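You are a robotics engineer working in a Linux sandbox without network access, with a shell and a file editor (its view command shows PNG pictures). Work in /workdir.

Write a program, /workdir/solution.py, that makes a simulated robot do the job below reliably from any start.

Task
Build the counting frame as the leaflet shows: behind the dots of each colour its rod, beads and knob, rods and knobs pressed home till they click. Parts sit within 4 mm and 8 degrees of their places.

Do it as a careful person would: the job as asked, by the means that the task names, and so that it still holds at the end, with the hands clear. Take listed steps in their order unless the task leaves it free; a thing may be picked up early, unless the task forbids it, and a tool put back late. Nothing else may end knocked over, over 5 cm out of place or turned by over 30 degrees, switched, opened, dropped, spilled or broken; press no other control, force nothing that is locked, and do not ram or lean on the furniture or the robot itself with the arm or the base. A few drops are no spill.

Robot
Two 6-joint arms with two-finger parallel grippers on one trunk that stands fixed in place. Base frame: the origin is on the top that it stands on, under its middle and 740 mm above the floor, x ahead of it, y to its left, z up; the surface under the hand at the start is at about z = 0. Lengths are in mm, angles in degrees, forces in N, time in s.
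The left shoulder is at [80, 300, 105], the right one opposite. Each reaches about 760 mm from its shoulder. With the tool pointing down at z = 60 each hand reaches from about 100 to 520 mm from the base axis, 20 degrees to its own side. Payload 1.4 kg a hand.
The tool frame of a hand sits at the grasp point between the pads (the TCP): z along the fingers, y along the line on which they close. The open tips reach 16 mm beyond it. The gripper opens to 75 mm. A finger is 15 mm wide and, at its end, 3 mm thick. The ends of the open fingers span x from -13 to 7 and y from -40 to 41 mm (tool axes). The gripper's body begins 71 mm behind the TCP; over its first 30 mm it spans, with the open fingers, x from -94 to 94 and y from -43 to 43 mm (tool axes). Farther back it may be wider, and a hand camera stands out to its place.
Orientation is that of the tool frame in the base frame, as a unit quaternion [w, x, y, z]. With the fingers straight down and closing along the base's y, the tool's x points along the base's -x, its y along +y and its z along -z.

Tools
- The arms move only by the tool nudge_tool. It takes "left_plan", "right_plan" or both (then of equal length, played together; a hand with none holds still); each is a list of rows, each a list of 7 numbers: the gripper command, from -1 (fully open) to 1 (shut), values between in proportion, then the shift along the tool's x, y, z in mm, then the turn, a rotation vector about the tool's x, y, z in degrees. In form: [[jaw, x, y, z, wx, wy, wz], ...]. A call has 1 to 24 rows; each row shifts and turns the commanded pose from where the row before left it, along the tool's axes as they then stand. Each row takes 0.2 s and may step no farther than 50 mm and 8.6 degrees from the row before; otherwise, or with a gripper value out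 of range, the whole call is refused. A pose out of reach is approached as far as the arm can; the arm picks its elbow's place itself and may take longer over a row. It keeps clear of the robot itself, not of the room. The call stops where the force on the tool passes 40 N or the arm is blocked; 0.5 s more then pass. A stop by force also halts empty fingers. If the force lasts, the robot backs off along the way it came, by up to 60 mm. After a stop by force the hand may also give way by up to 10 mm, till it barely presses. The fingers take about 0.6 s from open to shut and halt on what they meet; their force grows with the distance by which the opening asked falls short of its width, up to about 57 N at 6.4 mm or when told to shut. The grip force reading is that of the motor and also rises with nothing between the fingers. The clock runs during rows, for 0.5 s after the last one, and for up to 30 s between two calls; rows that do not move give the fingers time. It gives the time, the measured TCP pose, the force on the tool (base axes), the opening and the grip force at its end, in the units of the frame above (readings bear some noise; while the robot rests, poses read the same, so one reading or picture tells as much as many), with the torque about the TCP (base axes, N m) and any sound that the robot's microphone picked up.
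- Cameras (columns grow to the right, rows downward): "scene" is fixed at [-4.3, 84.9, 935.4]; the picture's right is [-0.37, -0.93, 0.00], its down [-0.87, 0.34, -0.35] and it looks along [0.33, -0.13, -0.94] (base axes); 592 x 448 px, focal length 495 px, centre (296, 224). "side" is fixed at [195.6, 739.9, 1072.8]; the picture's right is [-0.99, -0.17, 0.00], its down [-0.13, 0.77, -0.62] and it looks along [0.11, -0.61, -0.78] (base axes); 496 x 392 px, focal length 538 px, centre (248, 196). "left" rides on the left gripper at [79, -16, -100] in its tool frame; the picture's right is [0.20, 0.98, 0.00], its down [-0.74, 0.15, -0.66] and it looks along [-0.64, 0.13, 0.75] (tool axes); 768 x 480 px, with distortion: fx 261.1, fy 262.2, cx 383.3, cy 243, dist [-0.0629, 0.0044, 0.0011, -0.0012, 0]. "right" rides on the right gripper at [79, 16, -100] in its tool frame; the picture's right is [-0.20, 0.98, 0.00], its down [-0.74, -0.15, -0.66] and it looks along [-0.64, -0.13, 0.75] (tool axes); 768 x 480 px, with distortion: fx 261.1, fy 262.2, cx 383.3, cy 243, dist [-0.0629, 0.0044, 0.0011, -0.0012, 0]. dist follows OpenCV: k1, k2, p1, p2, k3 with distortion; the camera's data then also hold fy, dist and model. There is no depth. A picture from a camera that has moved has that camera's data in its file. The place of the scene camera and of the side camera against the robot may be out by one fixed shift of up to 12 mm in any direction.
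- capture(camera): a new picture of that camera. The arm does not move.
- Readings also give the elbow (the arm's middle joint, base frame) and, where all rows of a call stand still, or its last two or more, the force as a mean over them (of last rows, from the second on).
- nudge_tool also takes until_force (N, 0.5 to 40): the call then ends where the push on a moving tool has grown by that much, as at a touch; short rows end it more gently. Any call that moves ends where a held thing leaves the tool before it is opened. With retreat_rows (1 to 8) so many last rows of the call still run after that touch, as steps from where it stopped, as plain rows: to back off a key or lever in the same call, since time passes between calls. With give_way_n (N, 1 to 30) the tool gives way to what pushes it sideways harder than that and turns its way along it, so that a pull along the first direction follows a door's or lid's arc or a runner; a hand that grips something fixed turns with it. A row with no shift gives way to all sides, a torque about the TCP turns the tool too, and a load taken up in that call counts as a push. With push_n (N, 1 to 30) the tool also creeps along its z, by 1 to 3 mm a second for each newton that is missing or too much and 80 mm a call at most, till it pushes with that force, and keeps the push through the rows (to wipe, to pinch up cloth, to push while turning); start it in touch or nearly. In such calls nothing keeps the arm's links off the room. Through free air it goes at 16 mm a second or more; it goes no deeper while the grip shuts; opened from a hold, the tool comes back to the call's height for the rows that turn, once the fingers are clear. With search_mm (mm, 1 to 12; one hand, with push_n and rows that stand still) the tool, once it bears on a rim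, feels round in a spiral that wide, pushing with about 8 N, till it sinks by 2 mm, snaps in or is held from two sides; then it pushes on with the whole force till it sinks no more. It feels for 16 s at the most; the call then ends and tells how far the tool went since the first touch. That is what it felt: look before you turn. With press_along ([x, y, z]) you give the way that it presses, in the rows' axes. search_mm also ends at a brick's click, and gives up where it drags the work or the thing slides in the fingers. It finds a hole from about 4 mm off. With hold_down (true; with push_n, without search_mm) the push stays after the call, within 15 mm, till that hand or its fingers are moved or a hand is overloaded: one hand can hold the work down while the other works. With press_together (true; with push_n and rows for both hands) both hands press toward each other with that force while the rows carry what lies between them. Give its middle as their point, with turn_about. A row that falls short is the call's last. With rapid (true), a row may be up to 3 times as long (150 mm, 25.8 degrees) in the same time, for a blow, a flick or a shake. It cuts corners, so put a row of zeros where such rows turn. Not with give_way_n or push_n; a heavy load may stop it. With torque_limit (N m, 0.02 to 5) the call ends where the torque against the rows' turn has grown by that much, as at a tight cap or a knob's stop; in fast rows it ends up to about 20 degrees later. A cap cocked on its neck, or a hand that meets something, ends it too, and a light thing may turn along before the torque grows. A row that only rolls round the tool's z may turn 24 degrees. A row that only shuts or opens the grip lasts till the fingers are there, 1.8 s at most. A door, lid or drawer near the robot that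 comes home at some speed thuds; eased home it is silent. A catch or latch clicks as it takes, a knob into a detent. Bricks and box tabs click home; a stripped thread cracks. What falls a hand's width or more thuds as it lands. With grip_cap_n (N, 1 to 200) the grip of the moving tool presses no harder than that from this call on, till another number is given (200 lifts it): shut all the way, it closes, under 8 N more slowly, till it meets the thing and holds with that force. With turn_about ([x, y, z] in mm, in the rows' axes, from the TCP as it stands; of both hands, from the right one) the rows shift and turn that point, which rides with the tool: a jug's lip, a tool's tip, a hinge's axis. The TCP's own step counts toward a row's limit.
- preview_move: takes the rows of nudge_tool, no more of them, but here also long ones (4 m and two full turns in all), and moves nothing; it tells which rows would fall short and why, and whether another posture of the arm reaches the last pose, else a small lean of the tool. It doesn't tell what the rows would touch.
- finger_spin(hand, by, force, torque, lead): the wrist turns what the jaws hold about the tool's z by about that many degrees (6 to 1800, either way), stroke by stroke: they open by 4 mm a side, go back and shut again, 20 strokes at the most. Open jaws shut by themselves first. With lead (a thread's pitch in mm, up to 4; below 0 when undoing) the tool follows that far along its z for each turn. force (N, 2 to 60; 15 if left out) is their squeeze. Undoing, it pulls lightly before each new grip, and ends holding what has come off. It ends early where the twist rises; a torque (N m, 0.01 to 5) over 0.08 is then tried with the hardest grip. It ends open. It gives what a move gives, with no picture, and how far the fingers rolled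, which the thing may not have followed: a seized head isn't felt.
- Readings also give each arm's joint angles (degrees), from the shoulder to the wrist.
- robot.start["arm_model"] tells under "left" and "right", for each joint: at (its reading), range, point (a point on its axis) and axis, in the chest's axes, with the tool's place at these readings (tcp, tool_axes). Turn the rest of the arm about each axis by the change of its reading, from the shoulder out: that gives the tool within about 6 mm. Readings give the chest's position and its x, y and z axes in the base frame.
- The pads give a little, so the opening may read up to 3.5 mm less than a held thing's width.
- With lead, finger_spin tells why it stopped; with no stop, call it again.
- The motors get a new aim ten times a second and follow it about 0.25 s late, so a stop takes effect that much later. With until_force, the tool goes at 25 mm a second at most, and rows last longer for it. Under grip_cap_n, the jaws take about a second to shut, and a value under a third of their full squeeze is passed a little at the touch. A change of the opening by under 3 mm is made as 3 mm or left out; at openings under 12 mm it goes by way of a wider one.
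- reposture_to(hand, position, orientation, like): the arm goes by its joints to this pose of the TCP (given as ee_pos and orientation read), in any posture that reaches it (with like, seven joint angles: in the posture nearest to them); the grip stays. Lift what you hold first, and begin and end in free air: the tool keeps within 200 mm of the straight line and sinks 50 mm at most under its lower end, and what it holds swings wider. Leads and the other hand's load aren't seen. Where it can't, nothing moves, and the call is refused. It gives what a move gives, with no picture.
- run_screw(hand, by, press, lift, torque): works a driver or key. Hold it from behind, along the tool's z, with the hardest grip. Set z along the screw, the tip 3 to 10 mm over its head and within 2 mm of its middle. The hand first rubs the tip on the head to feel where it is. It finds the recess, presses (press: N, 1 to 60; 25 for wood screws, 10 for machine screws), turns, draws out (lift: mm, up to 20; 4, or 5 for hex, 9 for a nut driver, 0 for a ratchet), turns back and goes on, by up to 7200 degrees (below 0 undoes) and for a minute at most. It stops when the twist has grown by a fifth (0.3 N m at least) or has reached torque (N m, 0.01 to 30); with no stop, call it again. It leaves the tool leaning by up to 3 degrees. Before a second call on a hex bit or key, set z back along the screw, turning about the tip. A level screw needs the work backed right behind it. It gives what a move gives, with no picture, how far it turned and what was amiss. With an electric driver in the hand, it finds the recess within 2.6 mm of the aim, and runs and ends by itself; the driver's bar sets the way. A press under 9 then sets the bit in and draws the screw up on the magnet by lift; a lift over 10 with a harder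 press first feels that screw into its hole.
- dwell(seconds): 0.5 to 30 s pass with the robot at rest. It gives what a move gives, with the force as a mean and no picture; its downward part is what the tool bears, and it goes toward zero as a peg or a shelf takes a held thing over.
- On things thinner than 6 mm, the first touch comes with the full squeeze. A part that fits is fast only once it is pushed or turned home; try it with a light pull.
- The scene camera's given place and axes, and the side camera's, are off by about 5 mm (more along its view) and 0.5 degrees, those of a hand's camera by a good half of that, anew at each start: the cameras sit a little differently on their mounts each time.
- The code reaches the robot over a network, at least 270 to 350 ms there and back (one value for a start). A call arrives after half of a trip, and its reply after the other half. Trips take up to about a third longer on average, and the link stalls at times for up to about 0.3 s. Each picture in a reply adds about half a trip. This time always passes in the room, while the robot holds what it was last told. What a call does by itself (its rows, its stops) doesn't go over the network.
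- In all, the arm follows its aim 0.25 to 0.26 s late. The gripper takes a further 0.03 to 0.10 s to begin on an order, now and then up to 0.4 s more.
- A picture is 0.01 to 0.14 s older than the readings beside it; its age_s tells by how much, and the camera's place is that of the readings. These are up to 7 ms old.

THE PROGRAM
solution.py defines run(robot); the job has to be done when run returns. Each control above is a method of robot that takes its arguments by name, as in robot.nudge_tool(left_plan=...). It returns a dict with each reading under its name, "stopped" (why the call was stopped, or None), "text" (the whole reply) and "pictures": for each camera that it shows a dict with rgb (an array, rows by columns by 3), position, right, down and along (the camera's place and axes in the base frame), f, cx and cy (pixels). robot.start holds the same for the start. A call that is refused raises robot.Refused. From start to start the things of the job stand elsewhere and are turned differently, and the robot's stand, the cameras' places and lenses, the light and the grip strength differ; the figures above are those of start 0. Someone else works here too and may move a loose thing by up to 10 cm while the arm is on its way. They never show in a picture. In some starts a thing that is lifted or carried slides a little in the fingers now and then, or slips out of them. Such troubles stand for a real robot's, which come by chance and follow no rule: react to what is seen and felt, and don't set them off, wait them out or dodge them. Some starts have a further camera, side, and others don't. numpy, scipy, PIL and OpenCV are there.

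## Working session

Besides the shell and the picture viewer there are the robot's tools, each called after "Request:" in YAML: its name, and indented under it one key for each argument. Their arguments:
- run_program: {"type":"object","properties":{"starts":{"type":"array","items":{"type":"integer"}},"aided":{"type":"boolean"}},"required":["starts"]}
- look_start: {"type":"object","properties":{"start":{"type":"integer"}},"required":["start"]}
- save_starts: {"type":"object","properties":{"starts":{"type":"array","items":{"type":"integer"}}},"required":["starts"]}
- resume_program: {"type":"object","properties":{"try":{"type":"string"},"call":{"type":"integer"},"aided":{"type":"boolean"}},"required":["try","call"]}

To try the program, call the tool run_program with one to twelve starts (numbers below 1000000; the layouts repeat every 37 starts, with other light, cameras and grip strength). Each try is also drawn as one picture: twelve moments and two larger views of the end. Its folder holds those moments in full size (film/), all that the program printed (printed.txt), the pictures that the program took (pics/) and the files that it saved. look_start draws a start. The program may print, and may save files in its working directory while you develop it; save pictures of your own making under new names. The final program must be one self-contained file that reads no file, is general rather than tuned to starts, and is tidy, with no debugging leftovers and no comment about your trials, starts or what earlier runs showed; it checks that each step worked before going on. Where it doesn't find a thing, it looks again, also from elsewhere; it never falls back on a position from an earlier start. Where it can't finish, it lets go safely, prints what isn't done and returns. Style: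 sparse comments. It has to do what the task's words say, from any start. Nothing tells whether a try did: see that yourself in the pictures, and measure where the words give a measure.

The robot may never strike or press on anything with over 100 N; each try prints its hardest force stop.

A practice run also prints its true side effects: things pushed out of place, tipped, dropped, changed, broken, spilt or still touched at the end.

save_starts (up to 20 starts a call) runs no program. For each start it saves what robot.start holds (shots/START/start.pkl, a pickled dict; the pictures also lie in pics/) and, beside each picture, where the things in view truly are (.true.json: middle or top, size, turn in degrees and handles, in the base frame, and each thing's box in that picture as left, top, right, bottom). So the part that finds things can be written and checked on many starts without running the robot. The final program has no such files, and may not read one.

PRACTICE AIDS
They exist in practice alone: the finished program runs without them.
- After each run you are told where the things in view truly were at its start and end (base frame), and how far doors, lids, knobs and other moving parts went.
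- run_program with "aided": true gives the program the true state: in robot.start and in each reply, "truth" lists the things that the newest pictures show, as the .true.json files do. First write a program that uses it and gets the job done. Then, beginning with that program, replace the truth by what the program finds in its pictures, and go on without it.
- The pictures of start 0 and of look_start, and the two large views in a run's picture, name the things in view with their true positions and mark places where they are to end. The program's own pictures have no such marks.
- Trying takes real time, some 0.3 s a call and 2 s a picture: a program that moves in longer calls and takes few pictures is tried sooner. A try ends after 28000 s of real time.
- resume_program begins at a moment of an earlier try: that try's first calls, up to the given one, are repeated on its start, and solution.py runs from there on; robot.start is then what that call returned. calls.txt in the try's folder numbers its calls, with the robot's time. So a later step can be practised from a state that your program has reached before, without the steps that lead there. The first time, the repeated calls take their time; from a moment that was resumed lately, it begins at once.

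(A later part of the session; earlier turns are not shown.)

```bash
cd /workdir && cat p3_arm.py p4_room.py
```

```text
# ---------------------------------------------------------------- the arms

class Trouble(Exception):
    """A step did not work."""


class Arm:
    """One arm. Its methods take true poses and joints; the error model turns them into the motors' own."""
    PARK = np.array([0.0, -28, 74, 60, 0, 0])
    # Degrees by which friction holds each joint back: unloaded, and more for each N m.
    FRICTION = np.array([[0.23, 0.12, 0.1, 0.26, 0.33, 0.4], [0, 0.08, 0.08, 0.27, 1.0, 0]])
    STIFFNESS = np.array([80.0, 80, 80, 10, 10, 10])
    BACKLASH = np.array([0.12, 0, 0, 0, 0, 0])
    # Joint offsets (degrees), sag (degrees per N m), and the camera's turn about and shift against the TCP.
    USUAL = np.r_[np.zeros(6), 0, 0.1, 0.3, 0.4, 0.65, 0, np.zeros(6)]
    DOUBT = np.r_[[3.0] * 6, 1e-3, 0.08, 0.15, 0.3, 0.4, 1e-3, [0.35] * 3, [0.6] * 3]

    def __init__(self, robot, side):
        start = robot.start
        self.robot, self.side = robot, side
        self.kin = Kinematics(start["arm_model"][side], np.array(start["chest position"], float))
        self.errors, self.stickiness = self.USUAL.copy(), np.ones(6)
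        self.opening, self.clicked = 75.0, False
        # The held part as it lies in the hand, its pose there when it was taken, and the part where it stood.
        self.held, self.taken, self.source = None, None, None
        self.read, self.play = 0.0, np.zeros(6)
        self.take_readings(start)
        self.aim = self.read.copy()
        self.mount = inv(self.kin.forward(self.read)) @ View(start["pictures"][side]).T

    def take_readings(self, reply):
        quaternion = np.roll(reply[self.side + "_orientation"], -1)
        read = self.kin.inverse(pose(reply[self.side + "_ee_pos"], Rotation.from_quat(quaternion).as_matrix()))
        if np.isnan(read).any():
            read = np.delete(reply[self.side + "_joint angles"], 2) - [0, 0, 0, 0, 90, 0]
        self.read, self.play = read, np.clip(self.play + self.read - read, -self.BACKLASH, self.BACKLASH)
        self.width, self.reply = reply[self.side + "_grip_width"], reply
        self.listen(reply)
        CALLS.append((reply['time_s'], self.side, self.opening, self.width, reply[self.side + '_grasp_force'], reply[self.side + '_force'], reply[self.side + '_ee_pos'], extra(reply), read, reply[self.side + '_moment'], getattr(self, 'sent', None)))  #DBG
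        if extra(reply) and 'pictures' in reply and reply is not self.robot.start: print('   !!', reply['time_s'], extra(reply))  #DBG

    def listen(self, reply):
        self.clicked |= any("heard" in line and "snap" in line for line in reply.get("text", "").splitlines())

    def bend(self, q, errors=None):
        errors = self.errors if errors is None else errors
        return errors[:6] + errors[6:12] * self.kin.loads(q)

    def lens(self, errors=None):
        """The camera in the tool's frame."""
        errors = self.errors if errors is None else errors
        return pose(errors[15:], rotation(errors[12:15])) @ self.mount

    @property
    def joints(self):
        return self.read + self.play + self.bend(self.read)

    @property
    def tool(self):
        return self.kin.forward(self.joints)

    @property
    def load(self):
        """The held part, in the base frame."""
        return self.held.at(self.tool @ self.held.T)

    @property
    def gripping(self):
        return self.opening == 0 and 0.65 < self.width / (2 * self.held.radius) < 1.15

    def carrying(self, T):
        """The tool pose that puts the held part's lower end at this pose."""
        return T @ pose(self.held.below * UP) @ inv(self.held.T)

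    def friction(self, q):
        return self.stickiness * (self.FRICTION[0] + self.FRICTION[1] * abs(self.kin.loads(q)))

    def as_read(self, q):
        return q - self.bend(q - self.bend(q))

    def room(self, q):
        return self.kin.room(q - self.errors[:6])

    def link_balls(self, q):
        """Middles and radii of the balls that cover the arm above its hand."""
        _, P, wrist = self.kin.chain(q)
        shoulder, elbow, pitch, centre = np.moveaxis(P[..., None, :], -3, 0)
        s = np.linspace(0.1, 1, 7)[:, None]
        middles = [shoulder + s * (elbow - shoulder), elbow + s * (pitch - elbow),
                   centre + np.array([[0], [35], [68]]) * wrist[..., None, :, 0]]
        return np.concatenate(middles, -2), np.array([40.0] * 6 + [55, 58] + [48] * 6 + [40] * 3)

    def balls(self, q):
        hand = np.vstack([string([-45, 0, -80], [-45, 0, -170], 70, 50), [[0, 0, -20, 55], [95, 0, -112, 45]]])
        return np.vstack([np.column_stack(self.link_balls(q)), moved(self.kin.forward(q), hand), self.column()])

    def column(self):
        return string(self.kin.foot, self.kin.foot + 105 * UP, 55, 50)

    def column_gaps(self, read, hand):
        """The robot keeps a hand off its own column by its readings, and with a wide margin."""
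        column = inv(self.kin.forward(read)) @ np.c_[self.column()[:, :3], np.ones(len(self.column()))].T
        gaps = cdist(column[:, :3].transpose(0, 2, 1).reshape(-1, 3), hand[:, :3]).reshape(len(read), -1, len(hand))
        return gaps.min(1) - np.where(hand[:, 0] < 20, 73, 52)

    def hand(self, opening):
        return hand_balls(round(opening), tuple(self.mount[:3, 3]))

    def send(self, aims, **options):
        """Play these joint aims, one a row."""
        if not (self.kin.room(aims) > -9).all():
            raise Trouble("the %s arm cannot reach there" % self.side)
        jaw = float(np.clip(1 - self.opening / 37.5, -1, 1))
        aims = np.vstack([np.linspace(self.aim, aims[0], 2 + int(abs(aims[0] - self.aim).max() / 3))[1:-1], aims])
        for i in range(0, len(aims), 24):
            T = self.kin.forward(np.vstack([self.aim, aims[i:i + 24]]))
            steps = inv(T[:-1]) @ T[1:]
            rows = np.c_[np.full(len(steps), jaw), steps[:, :3, 3], rotvec(steps[:, :3, :3])]
            self.sent = aims[i:i + 24][-1].copy()  #DBG
            try:
                self.take_readings(self.robot.nudge_tool(**{self.side + "_plan": rows.tolist()}, **options))
            except self.robot.Refused as refusal:
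                self.reset_aim()
                raise Trouble("a move was refused: %s" % refusal)
            self.aim = aims[i:i + 24][-1].copy()
            if self.reply["stopped"]:
                self.aim = self.read.copy()
                raise Trouble("the %s arm was stopped: %s" % (self.side, self.reply["stopped"]))
            if "out of reach" in self.reply["text"]:
                self.reset_aim()
                raise Trouble("the %s arm fell short" % self.side)

    def reset_aim(self):
        self.aim = self.read.copy()
        with contextlib.suppress(self.robot.Refused):
            self.take_readings(self.robot.reposture_to(
                hand=self.side, position=list(self.reply[self.side + "_ee_pos"]),
                orientation=list(self.reply[self.side + "_orientation"]),
                like=list(self.reply[self.side + "_joint angles"])))

    def rows_along(self, path, speed):
        """Joints row by row, eased at both ends."""
        path = np.vstack([self.joints, path])
        if np.isnan(path).any():
            raise Trouble("the %s arm cannot reach there" % self.side)
        T = self.kin.forward(path)
        turned = norm(rotvec(T[:-1, :3, :3].transpose(0, 2, 1) @ T[1:, :3, :3]), axis=1)
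        lengths = np.max([norm(np.diff(T[:, :3, 3], axis=0), axis=1), 5.5 * turned,
                          5.5 * abs(np.diff(path, axis=0)).max(1)], 0)
        way = np.r_[0, np.cumsum(lengths + 1e-6)]
        steps = [min(1.5, speed)]
        while 2 * sum(steps) < way[-1]:
            steps.append(min(steps[-1] * 1.5 + 1, speed))
        marks = np.cumsum(steps + steps[::-1]) * way[-1] / (2 * sum(steps))
        return np.stack([np.interp(marks, way, joint) for joint in path.T], 1)

    def led(self, rows):
        """Aims for these rows, each joint led by as much as friction and backlash hold it back, and its last way."""
        rows, rest, aims = self.as_read(rows), self.read + self.play, []
        lags = self.friction(rows) + self.BACKLASH
        lead, way = np.clip(self.aim - rest, -lags[0], lags[0]), np.zeros(6)
        for q, following, lag in zip(rows, np.vstack([rows[1:], rows[-1]]), lags):
            going = abs(following - rest) > 0.06
            way = np.where(going, np.sign(following - rest), way)
            lead = np.where(going, way * lag, lead)
            rest = np.where(going, q, rest)
            aims.append(rest + lead)
        return np.array(aims), way

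    def follow(self, path, speed=30, free=True):
        """Go along a joint path. free: it ends in free air."""
        aims, way = self.led(self.rows_along(path, speed))
        self.send(aims)
        if free:
            self.reckon(way)

    def reckon(self, way):
        """In free air a joint trails its aim by its friction alone, which corrects the reckoning of both."""
        friction = self.friction(self.read)
        surplus = (self.aim - self.read - way * friction) * abs(way)
        lag = self.aim - self.read - surplus + 0.3 * np.clip(surplus, -1, 1)
        self.aim = self.read + np.clip(lag, -1.3 * friction - 0.05, 1.3 * friction + 0.05)
        self.stickiness = np.clip(self.stickiness + 0.15 * way * np.clip(surplus, -1, 1), 0.65, 1.5)

    def glide(self, goal, speed=6, free=True):
        """Go the straight way to a pose."""
        here = self.tool
        shift, spin = goal[:3, 3] - here[:3, 3], rotvec(goal[:3, :3] @ here[:3, :3].T)
        s = np.linspace(0, 1, 2 + int(max(norm(shift) / 8, norm(spin) / 3)))[1:, None]
        self.follow(self.kin.inverse(pose(here[:3, 3] + s * shift, rotation(s * spin) @ here[:3, :3])), speed, free)

    def inch(self, point, stops, free=False):
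        """Take this point of the tool through these places by the three stiff joints alone, which is more exact."""
        q, here, rows = self.joints, apply(self.tool, point), []
        for stop in stops:
            rows += list(np.linspace(here, stop, 2 + int(norm(stop - here) / 1.5))[1:]) + [stop]
            here = stop
        rows, path = np.array(rows), np.tile(q, (len(rows), 1))
        for _ in range(3):
            path[:, :3] += (rows - (self.kin.forward(path) @ np.r_[point, 1])[:, :3]) @ inv(self.kin.jacobian(q, point)[:3])
        aims, way = self.led(path)
        self.send(np.c_[aims[:, :3], np.tile(self.aim[3:], (len(path), 1))])
        if free:
            self.reckon(way * [1, 1, 1, 0, 0, 0])

    def lead_for(self, q, force, point):
        """Degrees by which the aim must lead each joint for the tool to push with this force at this point."""
        return self.kin.jacobian(q, point) @ force * 0.0573 * (57.3 / self.STIFFNESS + self.errors[6:12])

    def give(self):
        """Millimetres by which the aim must sink for each newton of downward push."""
        return self.lead_for(self.joints, UP, np.zeros(3)) @ self.kin.jacobian(self.joints, np.zeros(3))[:, 2]

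    def grip(self, opening, rows=5, **options):
        self.opening = opening
        with contextlib.suppress(Trouble):
            return self.send(np.tile(self.aim, (rows, 1)), **options)
        self.send(np.tile(self.aim, (rows, 1)), **options)

    def look(self):
        reply = self.robot.capture(camera=self.side)
        self.listen(reply)
        if 'heard' in reply.get('text', ''): print('   !! capture', extra(reply))  #DBG
        view = View(reply["pictures"][self.side])
        view.T = self.tool @ self.lens()
        view.note = dict(tool=self.tool, width=self.width, side=self.side, arm=self)  #DBG
        return view.hide([apply(self.tool, P) for P in hand_hulls(self.width)], 3)

    def find_fingers(self, views):
        """Correct the camera's place on the hand by where the open fingers show."""
        view = View(dict(self.robot.start["pictures"][self.side], rgb=np.mean([v.rgb for v in views], 0)))
        view.T = self.mount
        outline = functools.partial(finger_outline, self.width)
        start = view.best_of(outline, pose(lattice((12, 1.2), (12, 1.2), (8, 4))), 3)
        fit = view.fit(outline, np.eye(4), [3, 3, 4, 0.02, 0.02, 0.02], start, (5, 3, 2, 2))
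        if fit.share > 0.4:
            self.mount = inv(fit.X)


def fit_errors(arms, groups):
    """Fit the arms' error models to sightings (arm, joints read, fit), grouped by where the board stood."""
    shots = [(k, *shot) for k, group in enumerate(groups) for shot in group]
    guesses = [on_table(group[0][2].T) for group in groups]
    roots = [np.linalg.cholesky(inv(0.1 * inv(fit.information + 1e-3 * np.eye(6)) + np.diag([0.5] * 3 + [0.015] * 3))).T
             for *_, fit in shots]
    split = 18 * len(arms)

    def unpack(x):
        return ({arm: Arm.USUAL + Arm.DOUBT * e for arm, e in zip(arms, x[:split].reshape(-1, 18))},
                [guess @ flat(*b * [30, 30, 6]) for guess, b in zip(guesses, x[split:].reshape(-1, 3))])

    def misfit(x):
        (errors, boards), out = unpack(x), [x]
        for (k, arm, q, fit), root in zip(shots, roots):
            camera = arm.kin.forward(q + arm.bend(q, errors[arm])) @ arm.lens(errors[arm])
            out.append(root @ twist(inv(camera @ fit.X) @ boards[k]))
        return np.concatenate(out)

    x = least_squares(misfit, np.zeros(split + 3 * len(groups)), max_nfev=4).x
    x = least_squares(misfit, x, loss="cauchy", f_scale=2.5, max_nfev=6).x
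    errors, boards = unpack(x)
    for arm in arms:
        arm.errors = errors[arm]
    return boards[-1]


# ---------------------------------------------------------------- the room

class Room:
    """What stands where, and ways for an arm between it all."""
    POLE = string([0, 0, 20], [-60, 0, 700], 50, 60)
    PACE = np.array([7.0, 7, 6, 4, 3.5, 2])

    def __init__(self, arms):
        self.arms, self.board = arms, None
        self.loose, self.fitted, self.trays, self.rack = [], [], [], np.zeros((0, 4))
        self.floor, self.back, self.left, self.right = 195.0, 450.0, 900.0, -430.0
        self.random = np.random.default_rng(0)

    def built(self, colour=None):
        """The parts that sit on the board, in the base frame."""
        return [part.at(self.board @ part.T) for part in self.fitted if colour in (None, part.colour)]

    def spots(self, part):
        """The part at each free spot in the trays."""
        taken = np.vstack([self.rack[:, :2], [[0, 0]]] + [p.place[:2] for p in self.loose])
        places = [p for tray in self.trays for p in apply(tray, lattice((105, 35), (45, 45), (0, 1)))]
        return [part.at(pose(p + (TRAY_FLOOR + part.below) * UP)) for p in places if norm(taken - p[:2], axis=1).min() > 58]

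    def clearance(self, arm, q, opening, held=None, skip=(), low=False):
        """Least gap round the arm at each posture. low: the fingertips and the held part may go down to the work."""
        if len(q) > 100:
            return np.concatenate([self.clearance(arm, q[i:i + 100], opening, held, skip, low) for i in range(0, len(q), 100)])
        hand = arm.hand(opening)
        tips, bare = hand[:, 2] > -16, len(hand)
        if held is not None:
            hand = np.vstack([hand, held.balls()])
            tips = np.r_[tips, np.ones(len(hand) - len(tips), bool)]
        T, (links, radii), n = arm.kin.forward(q), arm.link_balls(q), len(hand)
        P = np.concatenate([hand[:, :3] @ T[:, :3, :3].transpose(0, 2, 1) + T[:, None, :3, 3], links], 1)
        x, y, z = np.moveaxis(P, -1, 0)

        def gap_to(balls, points):
            gaps = cdist(points.reshape(-1, 3), balls[:, :3]) - balls[:, 3]
            return gaps.min(1, initial=999).reshape(points.shape[:2])

        others = [other.balls(Arm.PARK if low else other.joints) + [0, 0, 0, 10] for other in self.arms if other is not arm]
        parts = [part.balls() for part in self.loose if part not in skip]
        parts += [moved(self.board, part.balls()) for part in self.fitted if part not in skip]
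        gap = np.min([gap_to(np.vstack([self.POLE] + others + parts), P), y - self.right,
                      np.maximum((self.back - x) * 0.85 + z * 0.53, np.minimum(z - 270, self.back + 150 - x))], 0)
        near = [gap[:, :n], arm.column_gaps(q - arm.errors[:6], hand), np.maximum(self.left - y, z - 90)[:, :n],
                norm(P[:, :n, None] - links[:, None, 1:7:2], axis=3).min(2) - 45]
        for tray in self.trays:
            rim = abs(box_gap(abs(apply(inv(tray), P[:, :n])[..., :2]) - TRAY_HALF + 14) - 14 + TRAY_WALL / 2) - TRAY_WALL / 2
            near.append(np.where(np.arange(n) < bare, box_gap(np.stack([rim, z[:, :n] - TRAY_TOP], -1)), 99))
        gap[:, :n] = np.min(near, 0)
        beneath = np.minimum(z[:, :n] - self.floor, gap_to(self.rack, P[:, :n]))
        if self.board is not None:
            beneath = np.minimum(beneath, box_gap(abs(apply(inv(self.board), P[:, :n])) - [*BASE_HALF, BASE_TOP]))
        gap[:, :n] = np.minimum(gap[:, :n], np.where(tips & low, 99, beneath))
        return (gap - np.r_[hand[:, 3], radii]).min(1)

    def leg(self, a, b):
        return np.linspace(a, b, 2 + int(norm((b - a) * self.PACE) / 7))

    def waypoints(self, arm, ends):
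        points = []
        for q in ends:
            T = arm.kin.forward(q)
            ways = unit(np.array([UP, -T[:3, 2], T[:3, 0] - T[:3, 2], T[:3, 0] * [1, 1, 0]]))
            points += list(arm.kin.inverse(shifted(T, np.vstack([ways * 45, ways * 95]))))
            points += [q - [0, lift, 0, 0, 0, 0] for lift in (8, 18, 35)]
        mix = self.random.uniform(-0.1, 1.1, (60, 1)).clip(0, 1)
        spread = self.random.uniform([-12, -50, -20, -15, -10, -10], [12, 0, 25, 15, 10, 10], (60, 6))
        points = np.array(points + [Arm.PARK] + list(ends[0] + mix * (ends[1] - ends[0]) + spread))
        return points[arm.room(points) > 2]

    def route(self, arm, goal, opening):
        """The cheapest way to a posture, as legs (joints, least gap); nearness to things costs much."""
        def gaps(q):
            return self.clearance(arm, q, opening, arm.held)

        ends = np.array([arm.joints, goal])
        least = min(4, gaps(ends).min() - 1.5)
        nodes = self.waypoints(arm, ends)
        nodes = np.vstack([ends, nodes[gaps(nodes) > max(least, 4)]])
        cost = cdist(nodes * self.PACE, nodes * self.PACE) + 50
        tight = np.full(cost.shape, np.nan)
        for count in itertools.count():
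            # Legs are checked only when a way would use them; unchecked ones grow dearer, so the search ends.
            total, before = dijkstra(cost * np.where(np.isnan(tight), 1.03 ** count, 1), indices=0, return_predecessors=True)
            if np.isinf(total[1]) or count > 400:
                raise Trouble("no free way for the %s arm" % arm.side)
            way = [1]
            while way[0]:
                way.insert(0, before[way[0]])
            legs = list(zip(way, way[1:]))
            fresh = [leg for leg in legs if np.isnan(tight[leg])]
            if not fresh:
                return [(nodes[j], tight[i, j]) for i, j in legs]
            for i, j in fresh:
                gap = gaps(self.leg(nodes[i], nodes[j]))
                tight[i, j] = tight[j, i] = gap.min()
                cost[i, j] += 0.3 * (np.maximum(24 - gap, 0) ** 2).sum() if gap.min() > least else np.inf
                cost[j, i] = cost[i, j]

    def travel(self, arm, goal):
        opening = arm.width if arm.held else max(arm.opening, arm.width)
        for q, gap in self.route(arm, goal, opening):
            arm.follow(self.leg(arm.joints, q)[1:], np.clip(1.5 * gap, 10, 32))

    def burden(self, arm, poses, opening, held=None, skip=(), push=0):
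        """How awkward each run of tool poses (runs by rows) is, with a push at its end; inf where it cannot be done."""
        q = arm.kin.inverse(poses)
        room, out = arm.room(q).min(1), np.full(len(q), np.inf)
        pushed = q[:, -1] + arm.lead_for(q[:, -1], -push * UP, np.zeros(3))
        room = np.minimum(room, arm.room(pushed) + 5)
        able = room > 2.5
        if able.any():
            gap = self.clearance(arm, q[able].reshape(-1, 6), opening, held, skip, True).reshape(able.sum(), -1).min(1)
            cramped = (arm.hand(0)[:, 3] - arm.column_gaps(arm.as_read(pushed[able]), arm.hand(0))).max(1)
            stretched = np.maximum(13 - room[able], 0) ** 2 / 12 + 4 * np.maximum(6 - room[able], 0)
            out[able] = (np.maximum(20 - gap, 0) ** 2 / 10 + stretched + np.maximum(cramped, 0)
                         + abs(q[able, -1, 4:]) @ [0.04, 0.01] + np.where(gap > 1, 0, np.inf))
        return out

    def lookouts(self, arm, points, reach, steep, level=False):
        """Free postures from which the hand's camera has these points well in view. level: as at work."""
        middle = np.mean(points, 0)
        q = self.random.uniform([-30, -35, 40, 35, -55, -100], [30, 60, 130, 80, 55, 100], (40000, 6))
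        q[:, 0] += heading(middle - arm.kin.foot)
        T = arm.kin.forward(q)
        cameras = T @ arm.lens()
        sights = (np.array(points)[:, None] - cameras[:, :3, 3])
        x, y, z = np.einsum("nji,pnj->ipn", cameras[:, :3, :3], sights)
        distance = norm(sights.mean(0), axis=1)
        good = (((abs(x) < 1.1 * z) & (y > -0.8 * z) & (y < 0.15 * z)).all(0) & (-sights.mean(0)[:, 2] > steep * distance)
                & (distance > reach[0]) & (distance < reach[1]) & (T[:, 2, 3] > self.floor + 30) & (arm.room(q) > 8))
        q = q[good & (abs(T[:, 2, 1]) < (0.2 if level else 0.7))][:200]
        return q[self.clearance(arm, q, 75, arm.held) > 20] if len(q) else q

    def varied(self, postures, count, besides=()):
        """Some of these postures, as unlike one another as may be."""
        chosen = list(besides) or list(postures[:1])
        while len(chosen) < min(count, len(postures)) + len(besides):
            chosen.append(postures[cdist(postures * self.PACE, np.array(chosen) * self.PACE).min(1).argmax()])
        return chosen[len(besides):]
```

```bash
cd /workdir && cat p5_job.py
```

```text
# ---------------------------------------------------------------- the job

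OPENING = {"rod": 34.0, "bead": 57.0, "knob": 44.0}
RELEASE = {"rod": 30.0, "bead": 53.0, "knob": 40.0}
# Caps on the grip force for a bead, which is soft and dents; they are tried in turn till the pads have sunk in.
SQUEEZES = (1.3, 1.3, 1.3, 1.3, 1.6, 1.6, 2)
# Where the middle of a part is to lie in the hand, and how near the fingers must come to that (tool axes).
IN_HAND = {"bead": np.array([-1, 0, 5]), "knob": np.array([-1.5, 0, 7])}
LEEWAY = {"rod": [2.5, 0.9, 3], "bead": [3, 1.8, 2.5], "knob": [2, 1.1, 2]}
TILTS, YAWS = np.arange(-15.0, 50, 5), np.arange(-180.0, 180, 10)
BEST_TILT = {"rod": (18, 12), "bead": (15, 6), "knob": (10, 12)}
LEAN = {"rod": 7.0, "bead": 0.0, "knob": -9.0}
OVER_RIM = 13.0
# Where else the way in is sought, one try after another (along and across the camera's view).
SWEEP = np.array([[0, 0, 0], [0, 0, 0], [4, 0, 0], [-4, 0, 0], [0, 1.6, 0], [0, -1.6, 0], [8, 0, 0], [-8, 0, 0]])
TRIES = 5


def leaflet_steps():
    """Each part at its seat in the board's frame, in the leaflet's order."""
    rods = [Part("rod", c, pose(socket(c) - HOLE_DEPTH * UP)) for c in COLOURS[::-1]]
    beads = [Part("bead", c, pose(socket(c) + (i + 0.5) * BEAD_HEIGHT * UP)) for c in COLOURS for i in range(beads_for(c))]
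    knobs = [Part("knob", c, pose(rod_top(c) + (KNOB_RADIUS - PEG_LENGTH) * UP)) for c in COLOURS]
    return rods + beads + knobs


def rod_top(colour):
    return socket(colour) + (rod_length(colour) - HOLE_DEPTH) * UP


def entry(step):
    """Where a part's lower end first meets what takes it, in the board's frame."""
    return socket(step.colour) if step.kind == "rod" else rod_top(step.colour)


def grip_height(part):
    return max(rod_length(part.colour) - 50, 47) if part.kind == "rod" else 0


def full_depth(step, held):
    """How far a part is taken down from its entry. A bead is let go where the rod's top comes near the palm."""
    depth = entry(step)[2] - step.tip[2]
    if step.kind != "bead":
        return depth
    return min(depth - 2, (54 + held.place[2]) / abs(held.T[2, 2]) + step.below)


def backed(T, back, up):
    """These tool poses, drawn back toward the camera's side and raised."""
    return shifted(T, back * unit(T[..., :3, 0] * [1, 1, 0]) + up * UP)


def grasp_of(part, R, rise=0.0):
    return pose(apply(part.T, grip_height(part) * UP) + rise * UP - R @ IN_HAND.get(part.kind, 0 * UP), R)


# via: a spot where the part is set down to be taken anew. rise: how much higher than usual it is gripped.
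Grasp = collections.namedtuple("Grasp", "burden arm part R rise via")


class Job:
    def __init__(self, robot):
        robot = Spy(robot)  #DBG
        self.robot = robot
        self.arms = [Arm(robot, side) for side in ("left", "right")]
        self.room, self.steps = Room(self.arms), leaflet_steps()
        self.cameras = [name for name in robot.start["pictures"] if name not in ("left", "right")]
        self.camera_shift = {name: np.zeros(3) for name in self.cameras}
        self.site, self.sightings, self.failed = None, [], []

    # ------------------------------------------------------------ finding things

    def overview(self, camera):
        view = View(self.robot.capture(camera=camera)["pictures"][camera])
        view.T = shifted(view.T, self.camera_shift[camera])
        LOG(view, camera)  #DBG
        globe = unit(lattice((1, 1), (1, 1), (1, 1)))
        return view.hide([ball[:3] + ball[3] * globe for arm in self.arms for ball in arm.balls(arm.joints)], 0)

    def park(self, arm, swing=0):
        goal = Arm.PARK + [swing, 0, 0, 0, 0, 0]
        if abs(arm.joints - goal).max() > 8:
            self.room.travel(arm, goal)

    def use(self, arm):
        for other in self.arms:
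            if other is not arm:
                self.park(other)

    def fold_arms(self):
        for arm in self.arms:
            here = arm.tool
            outward = here[:3, 3] - arm.kin.foot
            arm.glide(pose(here[:3, 3] * [1, 1, 0] - 50 * unit(outward * [1, 1, 0]) + 260 * UP,
                           attitude(heading(outward), 30)), 20)
            arm.follow([np.r_[arm.joints[0], Arm.PARK[1:]]])
            arm.follow([Arm.PARK])

    def set_board(self, T):
        self.site, self.room.board = T, on_table(T)
        corners = apply(T, lattice((145, 145), (55, 55), (0, 1)))
        self.room.back = max(self.room.back, corners[:, 0].max() + 10)

    def board_outline(self, eye):
        return board_outline(eye, self.room.fitted)

    def board_views(self):
        """Pictures that may show the board: with the arms parked, swung aside, and looking at its last place."""
        for swing in (0, 35, 60):
            for arm in self.arms:
                self.park(arm, swing)
            yield from map(self.overview, self.cameras)
            yield from (arm.look() for arm in self.arms if swing)
        for arm in self.arms if self.site is not None else []:
            yield from self.looks(arm, [self.site[:3, 3]], (330, 480), 0.75, 2)

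    def looks(self, arm, points, reach, steep, count, level=False):
        """Pictures of these points by a hand's camera, from so many sides."""
        self.use(arm)
        for q in self.room.varied(self.room.lookouts(arm, points, reach, steep, level), count):
            self.room.travel(arm, q)
            yield arm.look()

    def find_board(self):
        """Returns the view that showed it."""
        headings = np.arange(0, 360, 2.0) if self.site is None else heading(self.site[:3, 0]) + np.arange(-50, 50, 2.0)
        for view in self.board_views():
            fit = spot_board(view, self.room.fitted, headings)
            if fit:
                print('  board', fit.found, fit.seen, self.site is not None and twist(inv(self.room.board) @ fit.T))  #DBG
                if self.site is None or norm(twist(inv(self.site) @ fit.T) * [1, 1, 0, 0, 0, 2.5]) > 8:
                    self.set_board(on_table(fit.T))
                return view
        raise Trouble("the board is not to be seen")

    def calibrate(self, low):
        """Look at the board from several postures to learn how far the arms' readings are off."""
        board = self.room.board
        ends = apply(board, [socket("red"), socket("blue")]) if not low else apply(board, [[-50, 0, 36], [50, 0, 36]])
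        self.sightings.append([])
        for arm in self.arms[::-1 if low else 1]:
            views = []
            for view in self.looks(arm, ends, (130, 330) if low else (200, 450), 0.62, 5, low):
                views.append(view)
                fit = view.search(self.board_outline, board, [15] * 3 + [5] * 3, view.swung(board, 9, 0.9, 3), 4)
                if fit.share > 0.75:
                    self.sightings[-1].append((arm, arm.read + arm.play, fit))
            print(arm.side, len(views), len(self.sightings[-1]), end=' ')  #DBG
            if views and not low:
                arm.find_fingers(views)
        if len(self.sightings[-1]) < 3:
            self.sightings.pop()
            raise Trouble("the hands' cameras do not find the board")
        board = fit_errors(self.arms, self.sightings)
        print('board', twist(inv(self.room.board) @ board)[[0, 1, 5]], 'res', np.array([norm(twist(inv(a.kin.forward(q + a.bend(q)) @ a.lens() @ f.X) @ board)[:3]) for g in self.sightings for a, q, f in g]))  #DBG
        self.set_board(board)

    def overviews(self):
        """Pictures by the fixed cameras, whose places are put right by the board on the first time."""
        views = []
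        for arm in self.arms:
            self.park(arm)
        for camera in self.cameras:
            view = self.overview(camera)
            if not self.room.trays and not self.camera_shift[camera].any():
                fit = spot_board(view, self.room.fitted)
                if fit and norm(self.room.board[:3, 3] - fit.T[:3, 3]) < 30:
                    self.camera_shift[camera] = self.room.board[:3, 3] - fit.T[:3, 3]
                    view.T = shifted(view.T, self.camera_shift[camera])
                    if camera == self.cameras[0]:
                        self.room.right = spot_wall(view, self.room.board)
            views.append(view)
        return views

    def survey(self):
        """Find every loose part, by the fixed cameras and by both hands' cameras."""
        room, sightings = self.room, []
        for _ in range(3):
            views = self.overviews()
            for arm, side in zip(self.arms, (1, -1)):
                middle = np.array([330, max(room.board[1, 3] + side * 260, room.right + 130), 30])
                views += self.looks(arm, middle + [[-110, 0, 0], [130, 0, 40]], (250, 420), 0.7, 3)
            for view in views[len(self.cameras):]: LOG(view, 'survey')  #DBG
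            sightings += [sighting for view in views for sighting in spot_parts(view.without(room.built()), room.board, bool(room.fitted))]
            self.take_stock(sightings)
            if len(room.trays) < 2:
                self.find_trays(views)
            if len(room.loose) + len(room.fitted) == len(self.steps):
                break

    def find_trays(self, views):
        room = self.room
        groups = [[p.place for p in room.loose if (p.place[1] - room.board[1, 3]) * side > 0] for side in (1, -1)]
        fits = [spot_tray(views, np.mean(group, 0)) for group in groups if group]
        room.trays = max(room.trays, [on_table(fit.T) for fit in fits if fit], key=len)
        print('trays', [fit and (fit.found, round(fit.share, 2), fit.T[:2, 3]) for fit in fits])  #DBG

    def take_stock(self, sightings):
        """Keep the best supported sightings, as many of each sort as the leaflet still needs."""
        room, votes, bores = self.room, {}, {}
        for rating, part, signs in sorted(sightings, key=lambda sighting: -sighting[0]):
            same = next((p for p in votes if p.name == part.name and norm(p.place - part.place) < 20), part)
            votes[same], bores[same] = votes.get(same, 0) + rating ** 2, bores.get(same, 0) + signs
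        for part, signs in bores.items():
            part.tipped = BORES[signs.argmax()] if signs.max() > 1.25 * signs[BORES[:, 2] > 0.95].max() else None
        room.loose = []
        for step in self.steps[len(room.fitted):]:
            left = max([room.board[1, 3]] + [part.place[1] for part in room.loose])
            fits = [p for p in votes if p.name == step.name and p.place[1] < room.left
                    and all(norm(p.place - o.place) > 24 for o in room.loose)]
            if fits:
                stray = (lambda p: p.place[1] > left + 50) if step.kind == "knob" else (lambda p: False)
                room.loose.append(max(fits, key=lambda p: votes[p] * (0.2 if stray(p) else 1)))
        if not room.fitted:
            places = np.array([part.place for part in room.loose] + [room.board[:3, 3]])
            room.floor, room.back = 24.0, max(room.back, places[:, 0].max() + 35)
            room.right = min(room.right, places[:, 1].min() - 45)
            if len(room.loose) == len(self.steps):
                room.left = places[:, 1].max() + 85
        racked = [[*part.place[:2], 7, 28] for part in room.loose if part.kind == "rod"]
        room.rack = np.vstack([room.rack] + racked)
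        print('stock', len(room.loose), [(p.name, p.place, p.tipped) for p in room.loose if p.tipped is not None or p.place[2] > 40], [(p.name, round(float(votes[p]), 1)) for p in room.loose if votes[p] < 1], 'rest', [(p.name, round(float(v), 1)) for p, v in votes.items() if p not in room.loose and v > .3], np.array([room.left, room.right, room.back]))  #DBG

    # ------------------------------------------------------------ choosing grasps

    def pick_burdens(self, arm, part, rise=0.0):
        """For each tilt and yaw of the hand. Yaws at which a grasp has failed at this place count as awkward."""
        grasps = grasp_of(part, attitude(YAWS, TILTS[:, None]), rise).reshape(-1, 4, 4)
        away = backed(grasps, 45, 25) if part.kind == "rod" else backed(grasps, 10, 50)
        runs = np.stack([away, shifted(grasps, 30 * UP), grasps], 1)
        burdens = self.room.burden(arm, runs, OPENING[part.kind], skip=[part]).reshape(len(TILTS), -1)
        for grasp in self.failed:
            if norm(grasp.part.place - part.place) < 20 and grasp.rise == rise:
                burdens += 30 * (abs(turn(2, YAWS)[:, :, 1] @ grasp.R[:, 1]) > 0.88)
        return burdens

    def placing(self, arm, held, step):
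        """The easiest way to fit a held part: burden, yaw of the hand, and how far to go down from the entry."""
        entries = pose(apply(self.room.board, entry(step)), turn(2, YAWS))
        hold = pose(held.below * UP) @ inv(held.T)
        column = [part for part in self.room.fitted if part.colour == step.colour]
        full, lean, ways = full_depth(step, held), LEAN[step.kind], []
        for depth in [full] + [full - less for less in (12, 24, 36) if step.kind == "bead" and full - less > 22]:
            stages = [pose(14 * UP, turn(1, lean)), pose(0 * UP, turn(1, lean)) if lean else pose(-depth / 2 * UP), pose(-depth * UP)]
            runs = entries[:, None] @ np.array(stages) @ hold
            burdens = self.room.burden(arm, runs, RELEASE[step.kind], held, column, 25 * bool(lean)) + (full - depth) / 4
            ways.append((burdens.min(), YAWS[burdens.argmin()], depth))
            if burdens.min() < 8:
                break
        return min(ways, key=lambda way: way[0])

    def choose(self, step):
        """The easiest grasp for a step."""
        def best(arm, part, onward, via=None, rise=0.0):
            total = self.pick_burdens(arm, part, rise) + onward[:, None]
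            i, j = np.unravel_index(total.argmin(), total.shape)
            return Grasp(total[i, j], arm, part, attitude(YAWS[j], TILTS[i]), rise, via)

        holds = [step.at(inv(grasp_of(step.at(np.eye(4)), attitude(0, tilt)))) for tilt in TILTS]
        usual, scope = BEST_TILT[step.kind]
        placing = {}
        for arm in self.arms:
            burdens = np.array([self.placing(arm, held, step)[0] if tilt > 0 else np.inf for held, tilt in zip(holds, TILTS)])
            if step.kind == "rod":
                # A rod may lean in the rack, and then sits in the hand at the next tilt.
                burdens = np.minimum(maximum_filter1d(burdens, 3), burdens + 25)
            placing[arm] = burdens + ((TILTS - usual) / scope) ** 2
        parts = [part for part in self.room.loose if part.name == step.name and part.tipped is None]
        options = [best(arm, part, placing[arm]) for arm in self.arms for part in parts]
        if options and step.kind != "rod" and min(option.burden for option in options) > 30:
            onward = {spot: min(best(arm, spot, placing[arm]).burden for arm in self.arms) + 12 for spot in self.room.spots(step)}
            for arm in self.arms:
                costs = {spot: cost + self.pick_burdens(arm, spot).min(1) for spot, cost in onward.items() if cost < 60}
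                for spot in sorted(costs, key=lambda spot: costs[spot].min())[:2]:
                    options += [best(arm, part, costs[spot] + rise, spot, rise) for part in parts for rise in (0.0, OVER_RIM)]
        grasp = min(options, key=lambda option: option.burden, default=None)
        if grasp is None or np.isinf(grasp.burden):
            raise Trouble("no %s is %s" % (step.name, "within reach" if parts else "to be seen"))
        return grasp
```

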